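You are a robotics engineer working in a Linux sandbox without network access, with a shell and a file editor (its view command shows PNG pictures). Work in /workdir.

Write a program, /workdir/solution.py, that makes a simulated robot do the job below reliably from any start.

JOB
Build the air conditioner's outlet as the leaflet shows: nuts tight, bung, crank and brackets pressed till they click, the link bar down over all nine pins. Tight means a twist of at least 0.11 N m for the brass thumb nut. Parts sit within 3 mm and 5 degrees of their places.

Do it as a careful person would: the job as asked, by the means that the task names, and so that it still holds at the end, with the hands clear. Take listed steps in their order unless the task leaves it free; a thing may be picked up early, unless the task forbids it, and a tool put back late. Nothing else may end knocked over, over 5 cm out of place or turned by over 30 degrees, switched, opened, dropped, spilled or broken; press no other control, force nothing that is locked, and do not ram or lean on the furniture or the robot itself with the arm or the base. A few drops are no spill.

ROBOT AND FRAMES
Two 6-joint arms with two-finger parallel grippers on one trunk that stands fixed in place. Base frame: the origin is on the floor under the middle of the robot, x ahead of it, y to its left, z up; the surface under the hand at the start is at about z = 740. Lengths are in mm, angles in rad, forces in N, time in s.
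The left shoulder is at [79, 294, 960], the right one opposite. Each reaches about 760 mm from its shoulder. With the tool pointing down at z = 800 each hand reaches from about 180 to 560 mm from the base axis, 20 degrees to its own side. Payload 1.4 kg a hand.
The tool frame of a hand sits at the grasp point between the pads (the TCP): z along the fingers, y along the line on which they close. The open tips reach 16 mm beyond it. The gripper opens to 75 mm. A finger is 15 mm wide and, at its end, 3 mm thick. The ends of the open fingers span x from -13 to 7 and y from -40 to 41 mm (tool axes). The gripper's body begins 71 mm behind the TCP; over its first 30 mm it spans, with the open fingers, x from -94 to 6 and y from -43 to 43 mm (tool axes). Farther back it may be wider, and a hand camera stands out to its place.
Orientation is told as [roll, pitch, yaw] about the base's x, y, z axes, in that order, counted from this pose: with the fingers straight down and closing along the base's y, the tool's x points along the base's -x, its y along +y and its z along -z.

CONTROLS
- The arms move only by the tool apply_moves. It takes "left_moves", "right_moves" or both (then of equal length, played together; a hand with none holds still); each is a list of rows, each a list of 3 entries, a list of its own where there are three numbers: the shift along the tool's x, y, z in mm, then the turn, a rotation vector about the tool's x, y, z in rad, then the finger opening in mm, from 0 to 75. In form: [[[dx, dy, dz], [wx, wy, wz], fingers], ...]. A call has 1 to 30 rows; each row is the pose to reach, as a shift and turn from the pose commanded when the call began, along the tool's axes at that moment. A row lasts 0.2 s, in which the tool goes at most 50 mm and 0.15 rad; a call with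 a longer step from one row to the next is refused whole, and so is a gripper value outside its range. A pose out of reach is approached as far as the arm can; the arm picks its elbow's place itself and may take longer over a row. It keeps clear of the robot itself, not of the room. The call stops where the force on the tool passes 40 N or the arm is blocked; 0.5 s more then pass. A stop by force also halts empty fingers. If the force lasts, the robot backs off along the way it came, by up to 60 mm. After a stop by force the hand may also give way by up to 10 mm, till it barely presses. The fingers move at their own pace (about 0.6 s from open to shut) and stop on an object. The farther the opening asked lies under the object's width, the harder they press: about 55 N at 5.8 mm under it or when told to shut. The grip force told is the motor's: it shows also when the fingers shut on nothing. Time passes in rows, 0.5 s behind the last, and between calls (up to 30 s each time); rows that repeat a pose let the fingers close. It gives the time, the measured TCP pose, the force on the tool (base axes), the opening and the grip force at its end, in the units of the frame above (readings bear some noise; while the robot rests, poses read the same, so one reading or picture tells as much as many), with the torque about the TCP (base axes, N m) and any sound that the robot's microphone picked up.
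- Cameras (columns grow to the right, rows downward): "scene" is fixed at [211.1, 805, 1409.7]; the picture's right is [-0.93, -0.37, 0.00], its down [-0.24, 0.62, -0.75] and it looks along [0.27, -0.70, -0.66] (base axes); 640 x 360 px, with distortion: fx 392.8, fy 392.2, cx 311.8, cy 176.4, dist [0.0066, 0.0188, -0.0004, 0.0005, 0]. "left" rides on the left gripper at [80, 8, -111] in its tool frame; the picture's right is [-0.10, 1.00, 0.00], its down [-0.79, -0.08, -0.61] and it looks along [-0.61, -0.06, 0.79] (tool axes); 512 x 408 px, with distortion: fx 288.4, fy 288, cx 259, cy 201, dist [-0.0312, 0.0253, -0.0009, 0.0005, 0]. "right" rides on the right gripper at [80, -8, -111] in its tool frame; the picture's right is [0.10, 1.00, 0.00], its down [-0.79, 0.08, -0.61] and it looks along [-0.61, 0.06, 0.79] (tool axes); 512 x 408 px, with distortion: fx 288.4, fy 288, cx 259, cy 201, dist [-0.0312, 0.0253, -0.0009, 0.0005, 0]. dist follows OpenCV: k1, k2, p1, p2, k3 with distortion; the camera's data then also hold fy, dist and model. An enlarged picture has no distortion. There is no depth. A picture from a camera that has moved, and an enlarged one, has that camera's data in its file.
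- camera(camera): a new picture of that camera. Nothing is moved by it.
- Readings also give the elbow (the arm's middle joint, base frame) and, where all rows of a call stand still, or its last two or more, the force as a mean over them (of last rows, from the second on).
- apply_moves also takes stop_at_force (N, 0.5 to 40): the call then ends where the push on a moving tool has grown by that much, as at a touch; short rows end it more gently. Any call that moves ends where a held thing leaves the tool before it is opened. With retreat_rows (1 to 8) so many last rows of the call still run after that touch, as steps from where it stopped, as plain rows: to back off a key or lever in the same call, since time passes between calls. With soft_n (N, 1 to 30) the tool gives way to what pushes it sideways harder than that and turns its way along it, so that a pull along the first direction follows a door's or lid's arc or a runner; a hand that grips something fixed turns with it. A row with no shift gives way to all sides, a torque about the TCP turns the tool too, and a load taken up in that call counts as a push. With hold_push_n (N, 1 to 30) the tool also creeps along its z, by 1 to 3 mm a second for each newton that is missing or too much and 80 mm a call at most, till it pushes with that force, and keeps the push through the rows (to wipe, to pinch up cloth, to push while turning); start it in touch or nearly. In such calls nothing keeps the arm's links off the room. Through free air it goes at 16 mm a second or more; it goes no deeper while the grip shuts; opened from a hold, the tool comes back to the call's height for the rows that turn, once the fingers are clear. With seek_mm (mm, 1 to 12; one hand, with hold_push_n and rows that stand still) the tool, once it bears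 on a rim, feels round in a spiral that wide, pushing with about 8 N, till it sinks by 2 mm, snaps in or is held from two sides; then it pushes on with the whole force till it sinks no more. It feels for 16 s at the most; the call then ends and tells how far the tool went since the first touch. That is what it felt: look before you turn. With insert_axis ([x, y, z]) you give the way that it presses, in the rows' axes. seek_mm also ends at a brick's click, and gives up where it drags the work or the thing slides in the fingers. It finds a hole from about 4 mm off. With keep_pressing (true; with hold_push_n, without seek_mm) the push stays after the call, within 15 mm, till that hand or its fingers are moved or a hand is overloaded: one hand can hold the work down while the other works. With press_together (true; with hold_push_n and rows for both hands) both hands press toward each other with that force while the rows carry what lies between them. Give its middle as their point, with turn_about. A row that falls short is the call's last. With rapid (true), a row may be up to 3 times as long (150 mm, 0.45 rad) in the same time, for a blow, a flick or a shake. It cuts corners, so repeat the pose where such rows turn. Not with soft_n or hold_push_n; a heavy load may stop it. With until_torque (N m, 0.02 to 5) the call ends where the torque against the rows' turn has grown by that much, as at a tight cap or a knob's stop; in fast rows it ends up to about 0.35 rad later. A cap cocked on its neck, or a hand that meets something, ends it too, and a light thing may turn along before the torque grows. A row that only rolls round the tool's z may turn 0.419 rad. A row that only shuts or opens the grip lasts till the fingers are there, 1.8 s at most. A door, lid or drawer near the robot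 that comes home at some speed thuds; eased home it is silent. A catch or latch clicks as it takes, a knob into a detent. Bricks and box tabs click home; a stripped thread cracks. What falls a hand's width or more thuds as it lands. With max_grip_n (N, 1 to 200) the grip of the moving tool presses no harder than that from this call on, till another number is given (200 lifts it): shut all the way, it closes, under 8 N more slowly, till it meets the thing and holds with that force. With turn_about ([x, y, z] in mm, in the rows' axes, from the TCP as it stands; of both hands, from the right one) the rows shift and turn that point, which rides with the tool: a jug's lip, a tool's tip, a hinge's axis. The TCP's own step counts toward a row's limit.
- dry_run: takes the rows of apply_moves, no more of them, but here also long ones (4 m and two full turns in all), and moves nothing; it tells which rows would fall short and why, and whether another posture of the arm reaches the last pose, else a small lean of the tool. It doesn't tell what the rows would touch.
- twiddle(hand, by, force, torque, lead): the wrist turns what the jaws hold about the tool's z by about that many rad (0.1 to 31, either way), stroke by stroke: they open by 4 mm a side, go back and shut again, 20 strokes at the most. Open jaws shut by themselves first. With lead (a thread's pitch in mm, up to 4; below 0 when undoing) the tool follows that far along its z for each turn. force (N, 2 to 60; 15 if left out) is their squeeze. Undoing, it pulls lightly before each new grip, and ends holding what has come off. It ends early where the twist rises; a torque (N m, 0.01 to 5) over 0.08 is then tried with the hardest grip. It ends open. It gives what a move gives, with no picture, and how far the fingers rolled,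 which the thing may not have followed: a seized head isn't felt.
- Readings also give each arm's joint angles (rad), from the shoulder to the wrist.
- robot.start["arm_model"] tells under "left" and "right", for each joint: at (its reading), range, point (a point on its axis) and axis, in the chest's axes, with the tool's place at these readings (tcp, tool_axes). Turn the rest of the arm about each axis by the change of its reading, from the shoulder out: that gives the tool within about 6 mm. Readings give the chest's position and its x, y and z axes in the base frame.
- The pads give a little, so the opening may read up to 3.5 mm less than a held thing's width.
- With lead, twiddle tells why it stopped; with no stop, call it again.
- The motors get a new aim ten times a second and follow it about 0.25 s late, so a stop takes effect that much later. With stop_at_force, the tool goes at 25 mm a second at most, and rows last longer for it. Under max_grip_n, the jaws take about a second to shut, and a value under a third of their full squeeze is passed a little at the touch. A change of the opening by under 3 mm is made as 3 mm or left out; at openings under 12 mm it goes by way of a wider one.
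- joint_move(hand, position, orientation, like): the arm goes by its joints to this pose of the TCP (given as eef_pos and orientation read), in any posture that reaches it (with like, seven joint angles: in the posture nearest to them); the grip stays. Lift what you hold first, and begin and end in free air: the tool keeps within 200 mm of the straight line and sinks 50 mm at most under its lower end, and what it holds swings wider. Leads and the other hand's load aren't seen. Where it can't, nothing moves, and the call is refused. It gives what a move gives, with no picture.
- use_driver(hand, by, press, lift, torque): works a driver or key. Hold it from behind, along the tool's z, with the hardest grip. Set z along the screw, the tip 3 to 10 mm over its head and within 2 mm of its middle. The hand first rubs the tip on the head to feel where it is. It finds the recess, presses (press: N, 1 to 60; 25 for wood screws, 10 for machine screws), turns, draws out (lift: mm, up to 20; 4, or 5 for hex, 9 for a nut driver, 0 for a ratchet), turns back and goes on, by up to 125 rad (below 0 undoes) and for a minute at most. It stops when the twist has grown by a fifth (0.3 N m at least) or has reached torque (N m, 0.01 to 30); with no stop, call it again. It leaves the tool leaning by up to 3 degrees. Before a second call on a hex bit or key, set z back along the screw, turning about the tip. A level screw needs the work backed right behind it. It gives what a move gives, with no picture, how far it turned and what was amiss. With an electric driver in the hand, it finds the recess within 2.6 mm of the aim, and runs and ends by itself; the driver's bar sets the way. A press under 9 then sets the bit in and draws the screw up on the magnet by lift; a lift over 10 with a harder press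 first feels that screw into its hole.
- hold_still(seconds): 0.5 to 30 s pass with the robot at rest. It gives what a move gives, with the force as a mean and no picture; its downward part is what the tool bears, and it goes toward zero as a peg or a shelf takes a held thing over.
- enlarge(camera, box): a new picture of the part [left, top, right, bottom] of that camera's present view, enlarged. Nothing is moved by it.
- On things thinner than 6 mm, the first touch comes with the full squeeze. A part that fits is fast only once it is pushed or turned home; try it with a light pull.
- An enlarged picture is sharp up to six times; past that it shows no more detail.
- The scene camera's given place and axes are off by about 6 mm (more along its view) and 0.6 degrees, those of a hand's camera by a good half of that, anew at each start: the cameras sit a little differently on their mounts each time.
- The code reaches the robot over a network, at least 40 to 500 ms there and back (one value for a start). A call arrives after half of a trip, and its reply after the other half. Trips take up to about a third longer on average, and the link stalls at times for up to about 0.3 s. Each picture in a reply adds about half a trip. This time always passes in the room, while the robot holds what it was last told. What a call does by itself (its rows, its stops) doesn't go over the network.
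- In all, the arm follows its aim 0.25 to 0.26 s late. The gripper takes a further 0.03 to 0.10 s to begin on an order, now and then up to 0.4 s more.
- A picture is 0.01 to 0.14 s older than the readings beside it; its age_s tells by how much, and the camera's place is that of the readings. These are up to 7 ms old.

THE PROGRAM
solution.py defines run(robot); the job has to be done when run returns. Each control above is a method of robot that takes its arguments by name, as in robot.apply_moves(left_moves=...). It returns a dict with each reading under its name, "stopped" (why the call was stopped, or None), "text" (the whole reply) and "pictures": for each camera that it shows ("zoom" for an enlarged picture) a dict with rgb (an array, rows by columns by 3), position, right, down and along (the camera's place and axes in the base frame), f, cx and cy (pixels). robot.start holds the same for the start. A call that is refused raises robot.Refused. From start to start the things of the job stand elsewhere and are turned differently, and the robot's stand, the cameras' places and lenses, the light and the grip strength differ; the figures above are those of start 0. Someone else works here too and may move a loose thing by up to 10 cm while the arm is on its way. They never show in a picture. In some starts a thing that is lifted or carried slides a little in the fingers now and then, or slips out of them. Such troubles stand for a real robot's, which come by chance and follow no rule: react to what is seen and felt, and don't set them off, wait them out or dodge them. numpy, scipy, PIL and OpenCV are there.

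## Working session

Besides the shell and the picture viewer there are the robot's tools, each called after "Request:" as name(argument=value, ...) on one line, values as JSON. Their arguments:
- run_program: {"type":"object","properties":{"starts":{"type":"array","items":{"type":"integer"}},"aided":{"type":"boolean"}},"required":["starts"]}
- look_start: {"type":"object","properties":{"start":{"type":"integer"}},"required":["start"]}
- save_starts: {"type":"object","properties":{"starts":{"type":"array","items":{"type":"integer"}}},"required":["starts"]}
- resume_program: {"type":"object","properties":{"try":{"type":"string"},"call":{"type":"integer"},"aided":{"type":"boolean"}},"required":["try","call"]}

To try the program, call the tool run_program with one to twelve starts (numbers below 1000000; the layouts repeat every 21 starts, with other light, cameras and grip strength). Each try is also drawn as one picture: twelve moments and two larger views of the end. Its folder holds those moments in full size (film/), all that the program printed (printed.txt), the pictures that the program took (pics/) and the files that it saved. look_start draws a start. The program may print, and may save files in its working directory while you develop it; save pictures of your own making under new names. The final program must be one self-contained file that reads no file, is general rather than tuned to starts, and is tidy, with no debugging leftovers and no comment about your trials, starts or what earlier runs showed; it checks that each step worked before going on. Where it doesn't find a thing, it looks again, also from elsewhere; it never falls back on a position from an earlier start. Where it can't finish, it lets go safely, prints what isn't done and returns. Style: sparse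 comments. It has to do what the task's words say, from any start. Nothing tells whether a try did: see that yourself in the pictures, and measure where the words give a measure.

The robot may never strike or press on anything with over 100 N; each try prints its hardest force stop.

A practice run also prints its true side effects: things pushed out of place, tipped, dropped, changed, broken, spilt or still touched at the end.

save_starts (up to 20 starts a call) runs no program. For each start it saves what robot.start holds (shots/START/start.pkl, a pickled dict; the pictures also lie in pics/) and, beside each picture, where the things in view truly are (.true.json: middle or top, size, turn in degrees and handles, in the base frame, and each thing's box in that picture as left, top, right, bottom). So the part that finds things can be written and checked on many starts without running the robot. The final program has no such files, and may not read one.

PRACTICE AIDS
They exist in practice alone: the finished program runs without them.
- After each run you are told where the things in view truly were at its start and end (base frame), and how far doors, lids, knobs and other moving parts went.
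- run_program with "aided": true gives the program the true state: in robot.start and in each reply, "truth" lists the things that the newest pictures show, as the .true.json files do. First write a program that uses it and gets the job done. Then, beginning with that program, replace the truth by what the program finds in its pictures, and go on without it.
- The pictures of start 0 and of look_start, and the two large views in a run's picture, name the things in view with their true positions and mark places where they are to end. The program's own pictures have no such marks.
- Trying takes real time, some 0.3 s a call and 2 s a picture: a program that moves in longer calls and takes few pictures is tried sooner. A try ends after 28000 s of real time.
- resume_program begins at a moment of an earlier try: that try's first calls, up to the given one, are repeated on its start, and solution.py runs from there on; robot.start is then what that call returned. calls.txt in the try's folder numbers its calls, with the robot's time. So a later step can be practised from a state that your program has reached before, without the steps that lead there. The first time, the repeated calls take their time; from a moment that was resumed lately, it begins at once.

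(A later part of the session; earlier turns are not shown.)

View /workdir/runs/048_start176/film.png

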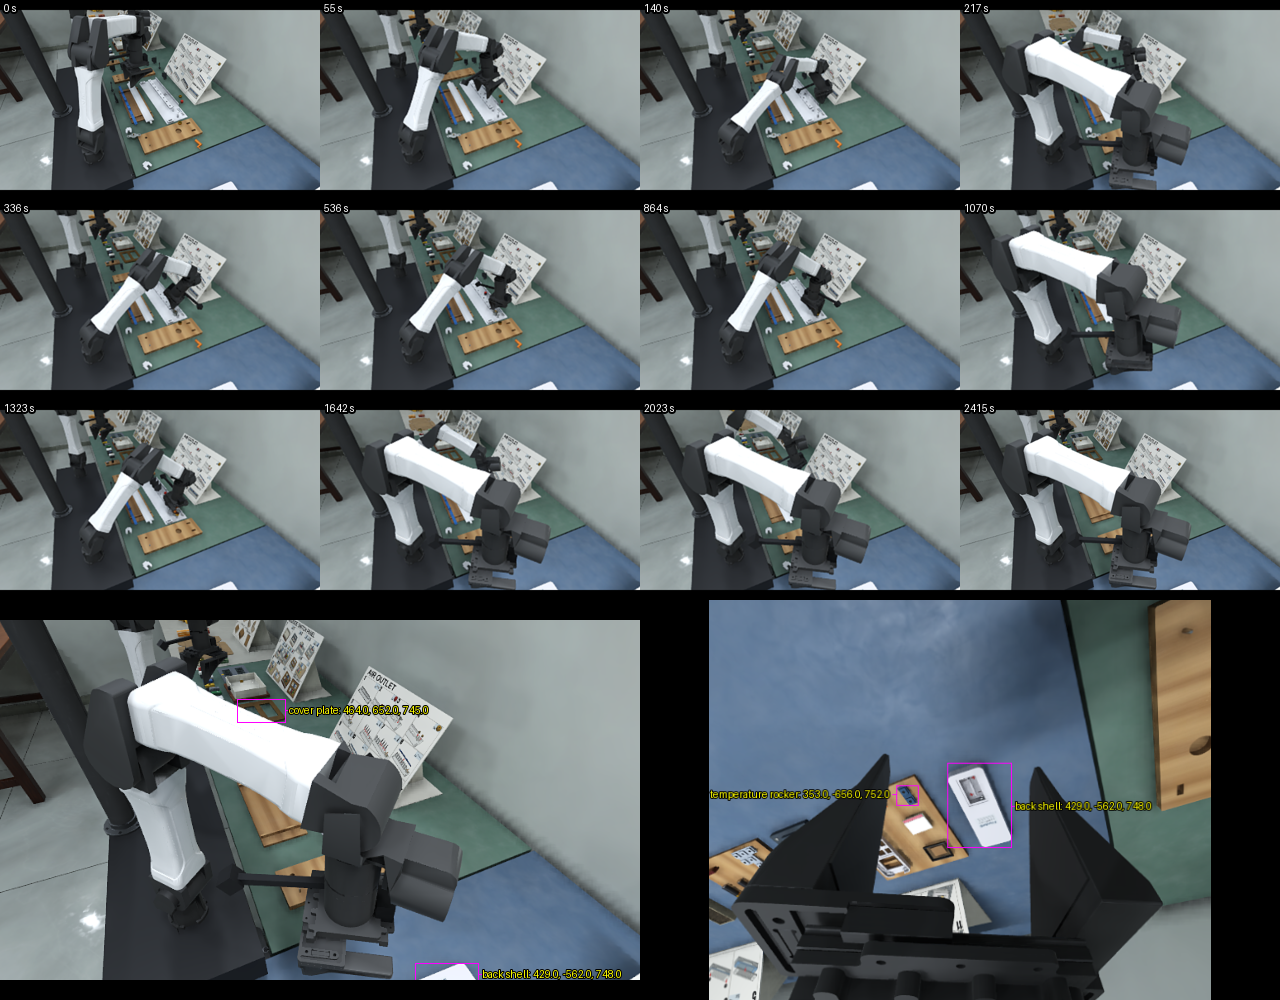

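```bash
cd /workdir; cat lastpics.py | head -30; ls runs/048_start176/pics | tail -12; ls runs/048_start176/pics | wc -l; tail -8 runs/048_start176/calls.txt
```

```text
"""python lastpics.py run call call ... : montage of raw pictures by call number"""
import sys,glob,os,cv2,numpy as np
run=sys.argv[1]; calls=[l.split() for l in open(f'/workdir/runs/{run}/calls.txt')]
pics=sorted(f for f in glob.glob(f'/workdir/runs/{run}/pics/*.png') if not os.path.basename(f).startswith('000_'))
pc=[int(c[0]) for c in calls if c[-1] in('camera','enlarge')]
pics.sort(key=lambda f:int(os.path.basename(f).split('_')[0]))
ims=[]
for c in sys.argv[2:]:
    i=min(range(len(pc)),key=lambda i:abs(pc[i]-int(c))); im=cv2.resize(cv2.imread(pics[i]),(512,408)); im=(255*(im/255.)**.75).astype(np.uint8); cv2.putText(im,f'c{pc[i]} v{i+1}',(4,400),0,.6,(0,255,255),1); ims.append(im)
n=min(3,len(ims)); ims+=[ims[0]*0]*(-len(ims)%n)
cv2.imwrite('/workdir/v/a.jpg',np.vstack([np.hstack(ims[i:i+n]) for i in range(0,len(ims),n)]))
978_zoom.json
978_zoom.png
986_zoom.json
986_zoom.png
989_zoom.json
989_zoom.png
991_zoom.json
991_zoom.png
997_left.json
997_left.png
998_zoom.json
998_zoom.png
960
1280 2399.9 s camera
1281 2400.4 s enlarge
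1282 2403.5 s apply_moves
1283 2405.1 s apply_moves
1284 2405.3 s camera
1285 2405.8 s enlarge
1286 2408.9 s apply_moves
1287 2415.0 s apply_moves
```

```bash
cd /workdir; cat > /tmp/mont.py <<'E'
import sys,glob,os,cv2,numpy as np
rows=[]
for s in sys.argv[2:]:
    pics=sorted((f for f in glob.glob(f'/workdir/runs/048_start{s}/pics/*.png') if '_zoom' not in f and '_scene' not in f),key=lambda f:int(os.path.basename(f).split('_')[0]))
    row=[]
    for f in [pics[i] for i in (-10,-8,-5,-1)]:
        im=cv2.resize(cv2.imread(f),(480,382)); im=(255*(im/255.)**.75).astype(np.uint8); cv2.putText(im,f'{s} {os.path.basename(f)}',(4,374),0,.6,(0,255,255),1); row.append(im)
    rows.append(np.hstack(row))
cv2.imwrite(sys.argv[1],np.vstack(rows))
E
python /tmp/mont.py /tmp/e1.jpg 176 178 179 185; python /tmp/mont.py /tmp/e2.jpg 175 177 180 181; python /tmp/mont.py /tmp/e3.jpg 182 183 184 186
```

```text
(no output)
```

View /tmp/e1.jpg

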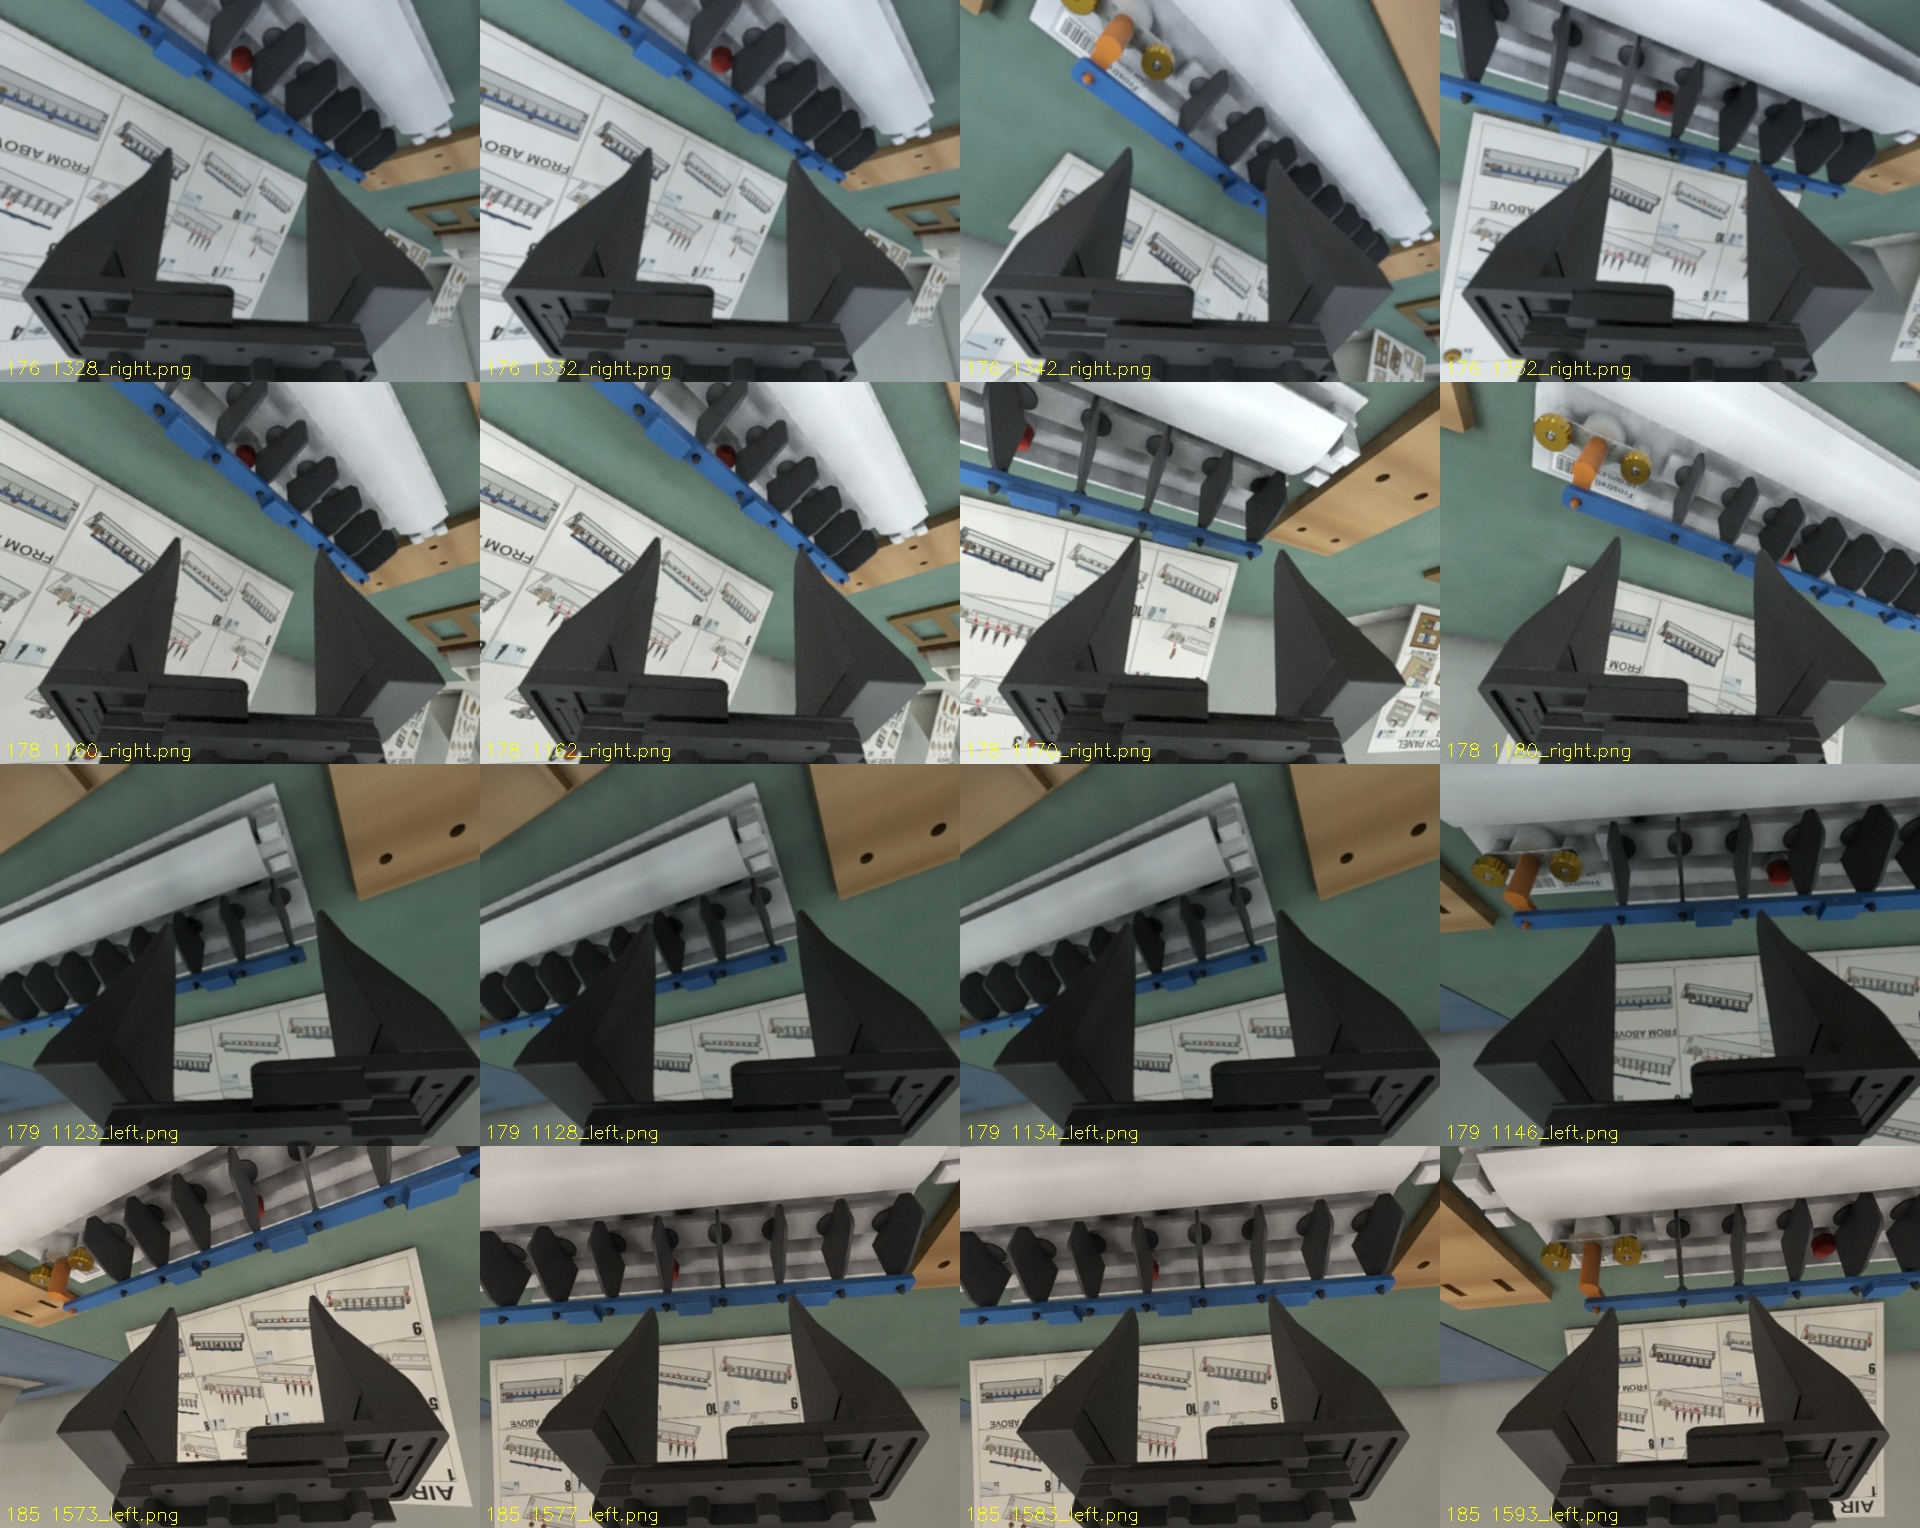

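View /tmp/e2.jpg

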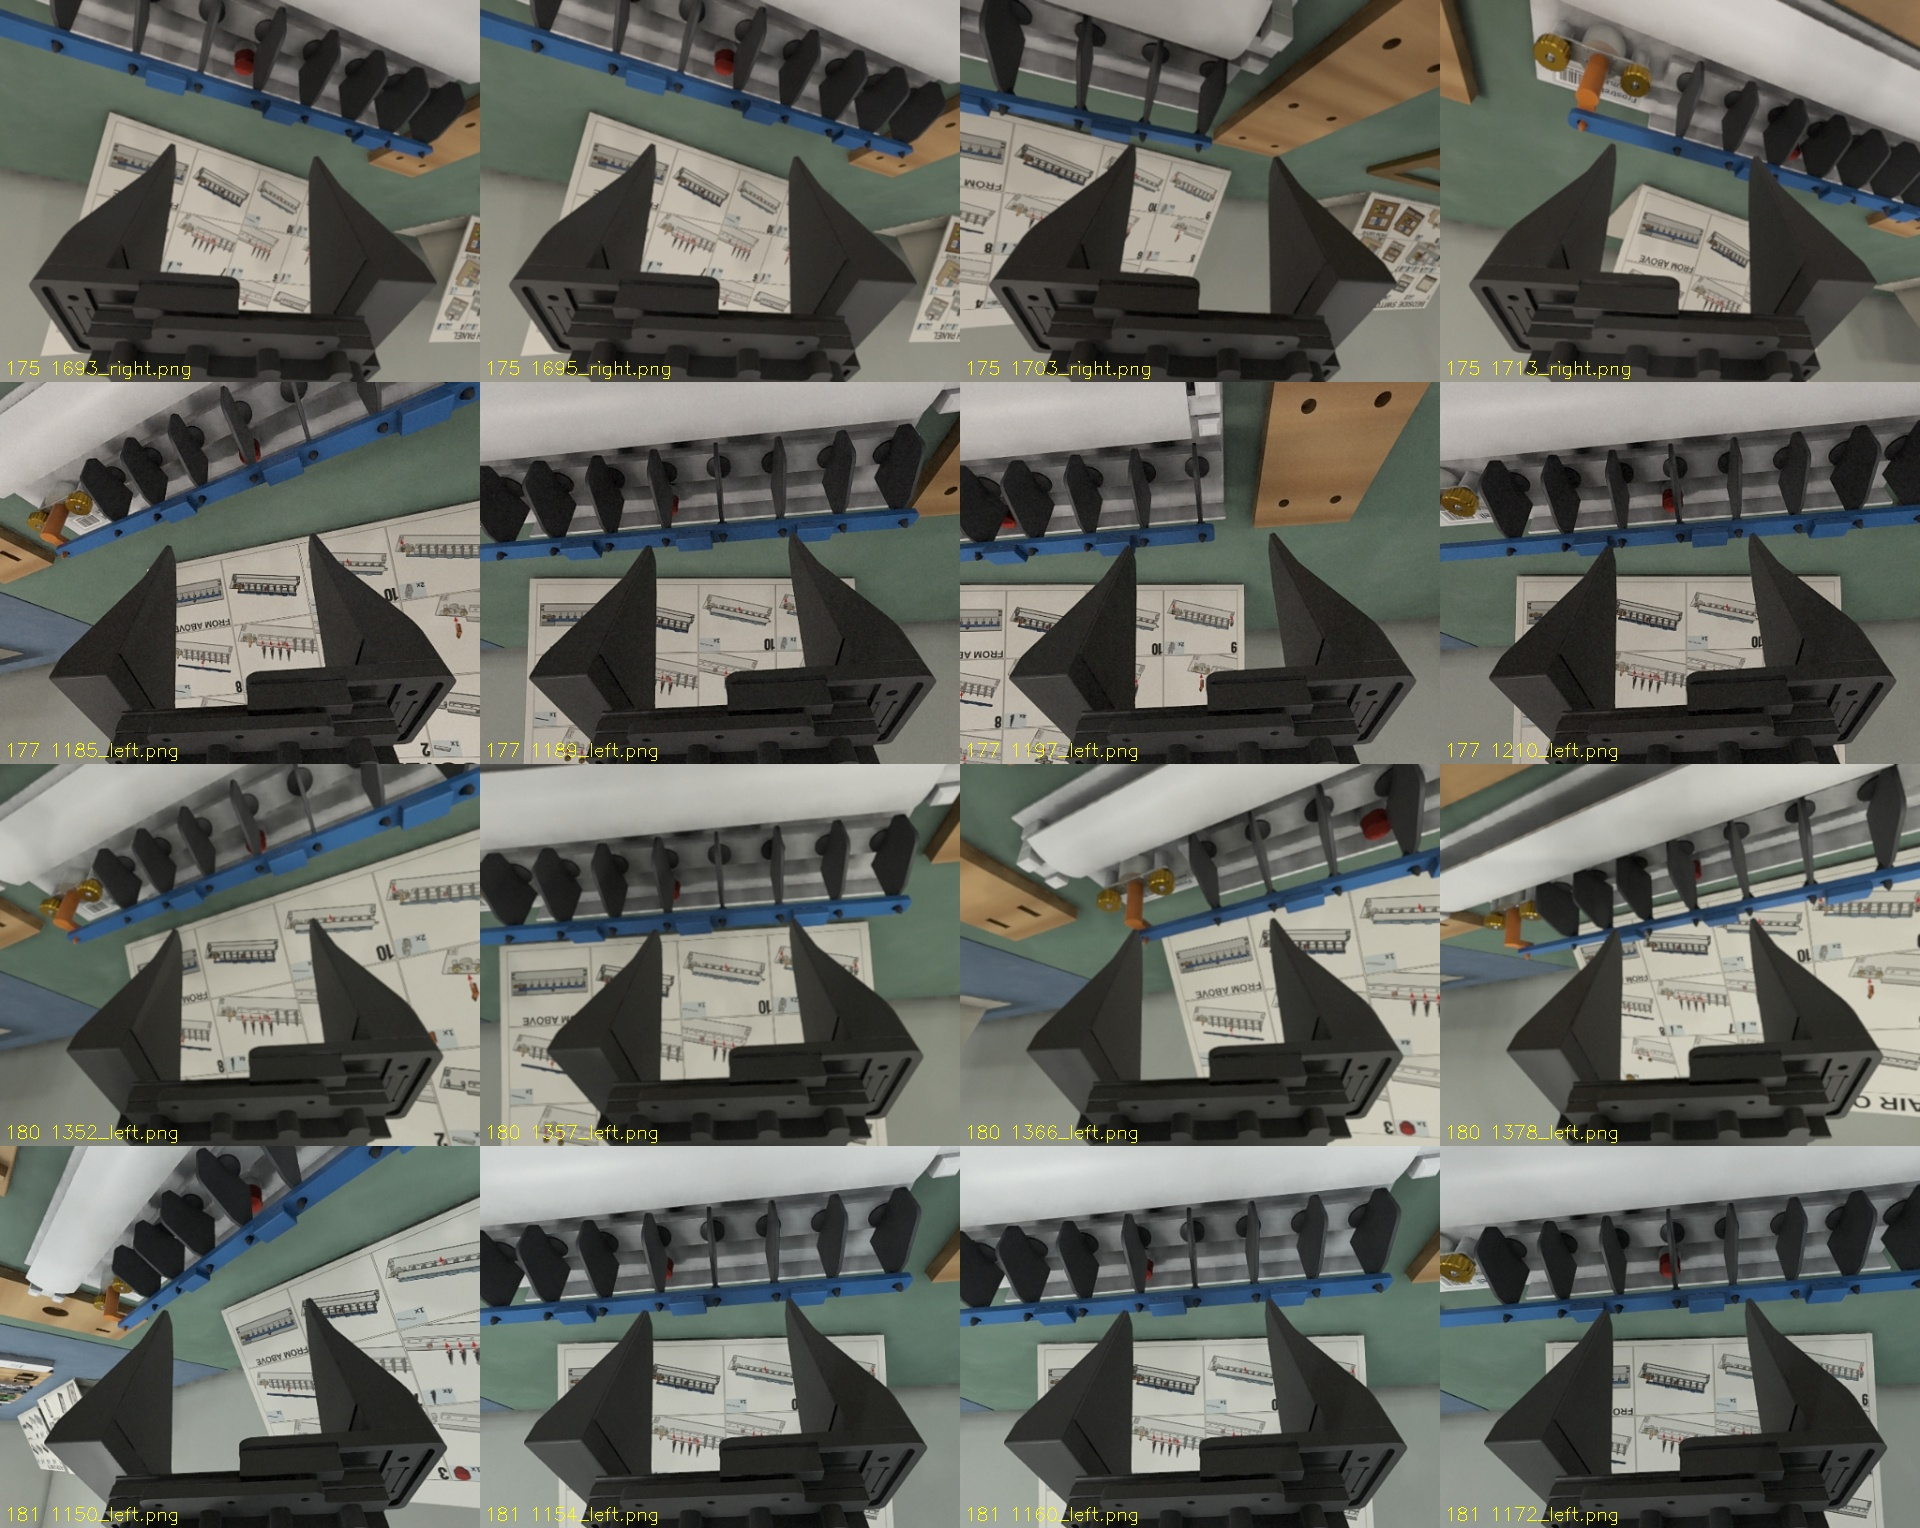

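View /tmp/e3.jpg

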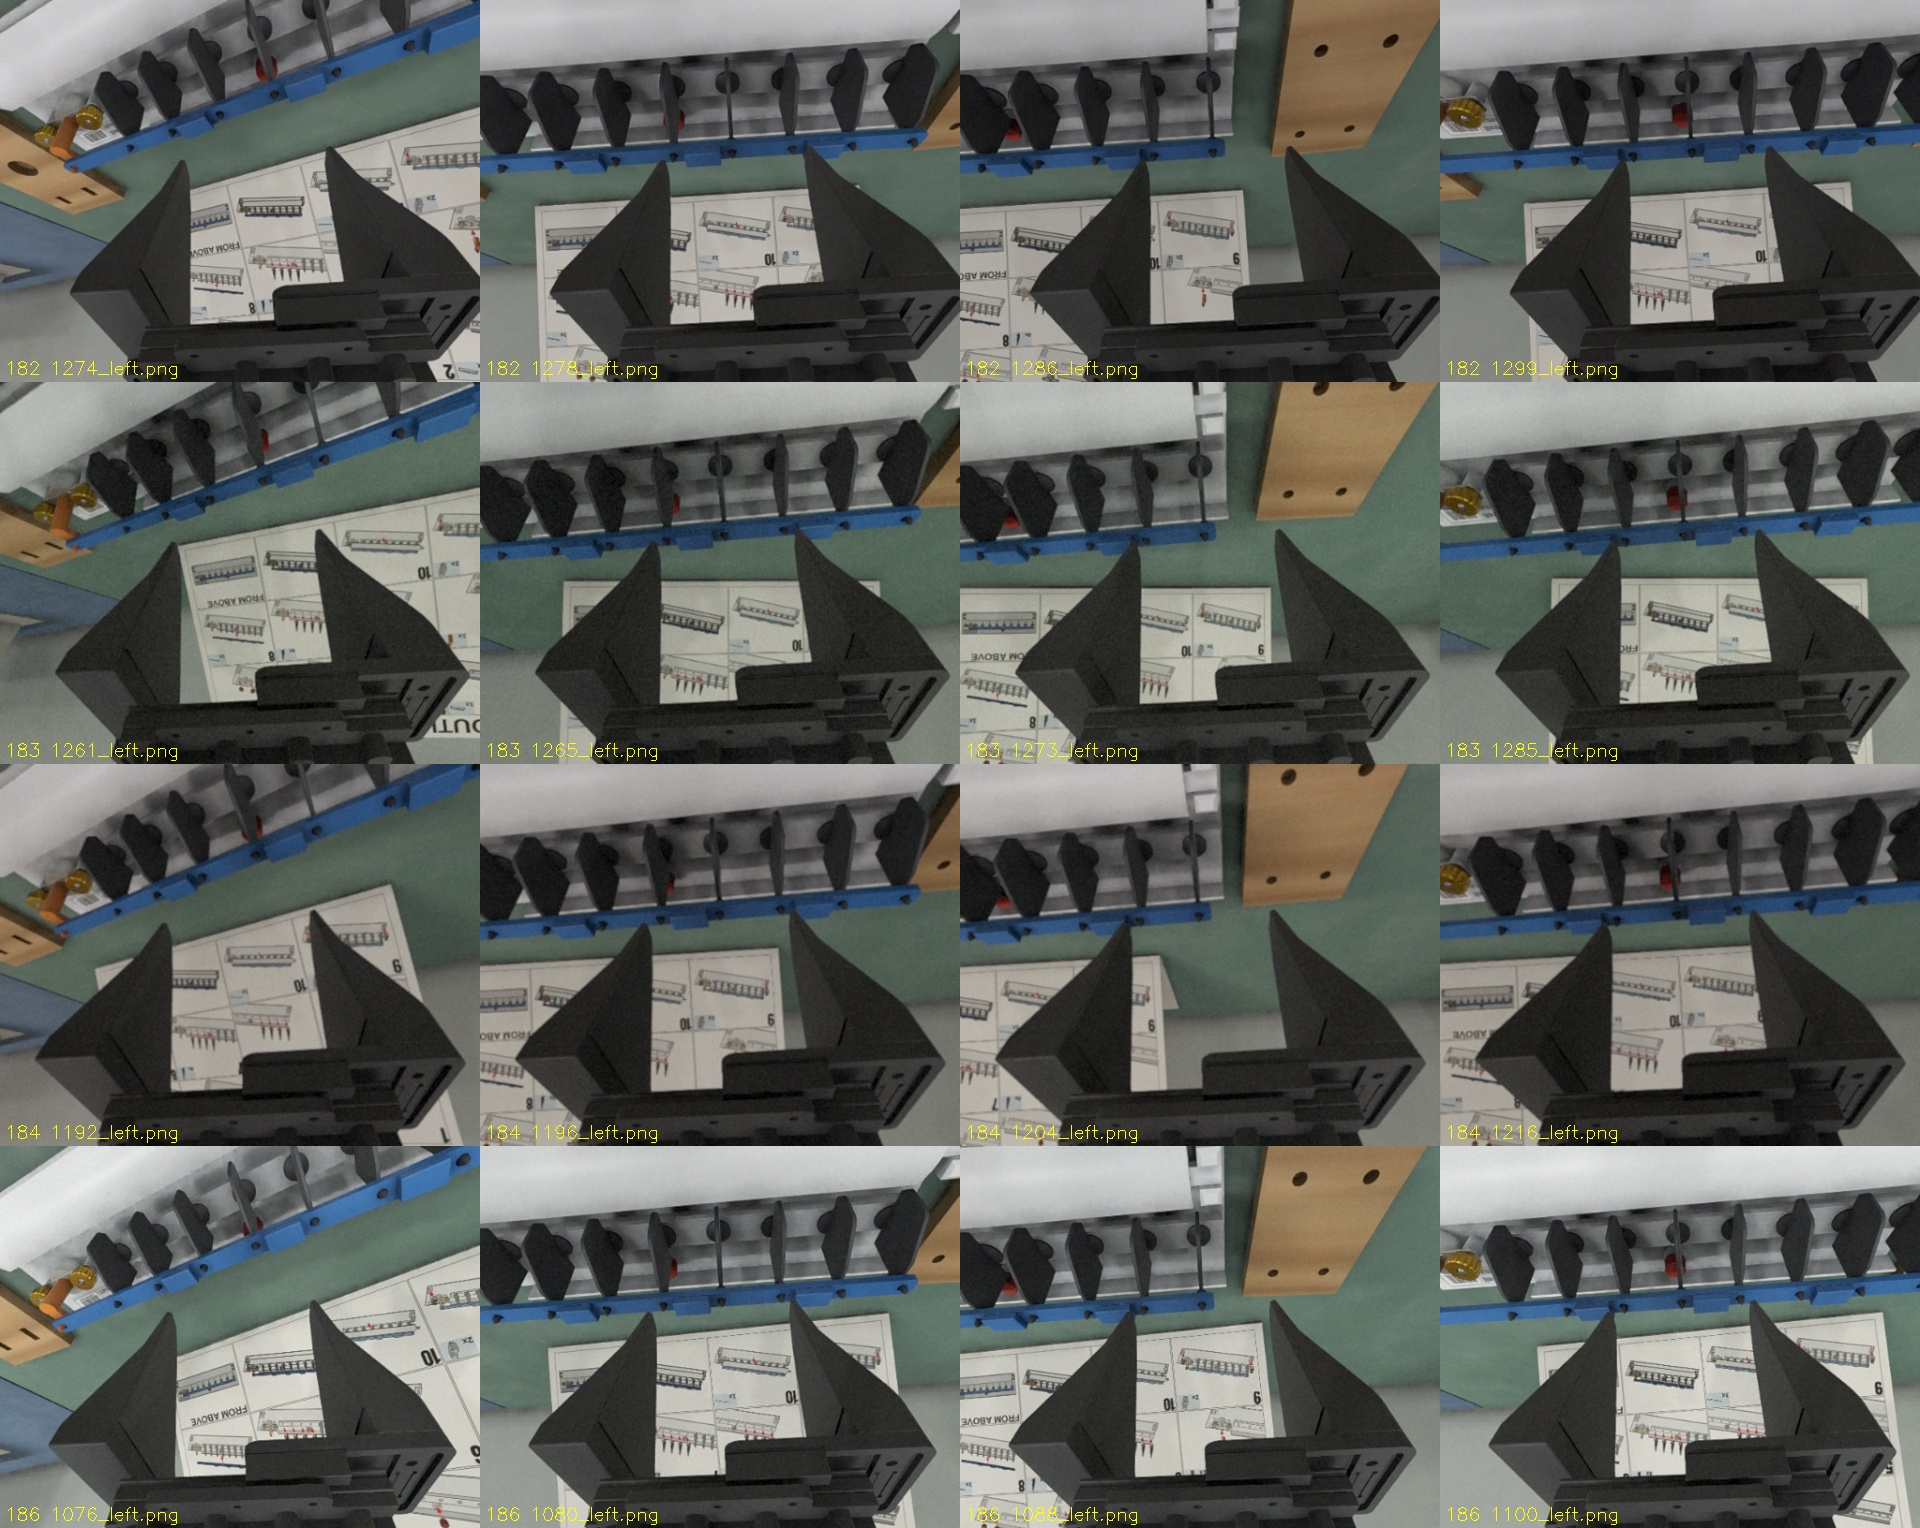

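```bash
cd /workdir; cmp solution.py runs/048_start186/solution.py && echo "identical to the file that was run"; sed -n 1,16p solution.py; grep -n "print(" solution.py; grep -n -E "^\s*#" solution.py | grep -v -- "----" | cut -c1-150
```

```text
identical to the file that was run
"""Builds the air conditioner's outlet in the leaflet's order, steered by the hand cameras."""
import collections
import contextlib
import copy
import functools
import itertools
import math
import numpy as np
import cv2
from scipy.spatial.transform import Rotation

DEG = math.pi / 180
TABLE = 740.0
MM_DEG = np.array([1, 1, 1, DEG, DEG, DEG])
UP = np.array([0.0, 0.0, 1.0])
SIDE = {'left': 1.0, 'right': -1.0}
2340:        print('again:', trouble)
3014:                print('again:', trouble)
3071:                    print('again:', trouble)
3133:            print('stopped:', trouble)
3136:                print('not done:', task.kind.name)
3140:            print('the hands may not be clear:', trouble)
113:# Stretched farther than this, the arm's friction reads as a large force.
699:# Places in a board at which parts rest at another height: x, y, radius and that height.
715:# The leaflet's steps: the part, its places on the base, and how far it goes in from the first touch.
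1137:    # Mat and wood keep their tint in the shade.
1144:    # Brass that mirrors wood is as red as wood in the shade.
1230:                # A vane that mirrors the light is as grey as a pale thing in the shade.
1268:            # The farther a small part is to have moved in the fingers, the more of its edges must speak for that.
1422:                    # A part's patch may hang together with the line of some edge.
1773:# Where a part can be held: the point between the pads, about how wide it is there,
1774:# the headings of the closing line in the given axes, and a cost.
1801:# How far over its seat a part may be when the fingers open.
1978:            # A long way leads over anything that may stand there unseen.
2174:            # A round part that is let go a little aslant rights itself.
2319:# Where a hole is sought, along and across the camera's line of sight, which the pictures tell least about.
2321:# Sideways shift and rise, counted from the rim, of a part that feels for its hole.
2324:# A nut is drawn up to this twist, under this push, in turns of so many degrees, once it is this near its seat.
2371:        # Once it is down between the brackets' prongs, it can be off only lengthwise.
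2701:            # The bung only enters its hole under a push, so it must be seen to stand right over it.
2918:                # A stroke that dragged the base is steered the other way next time; one that swung it met a snug nut.
```

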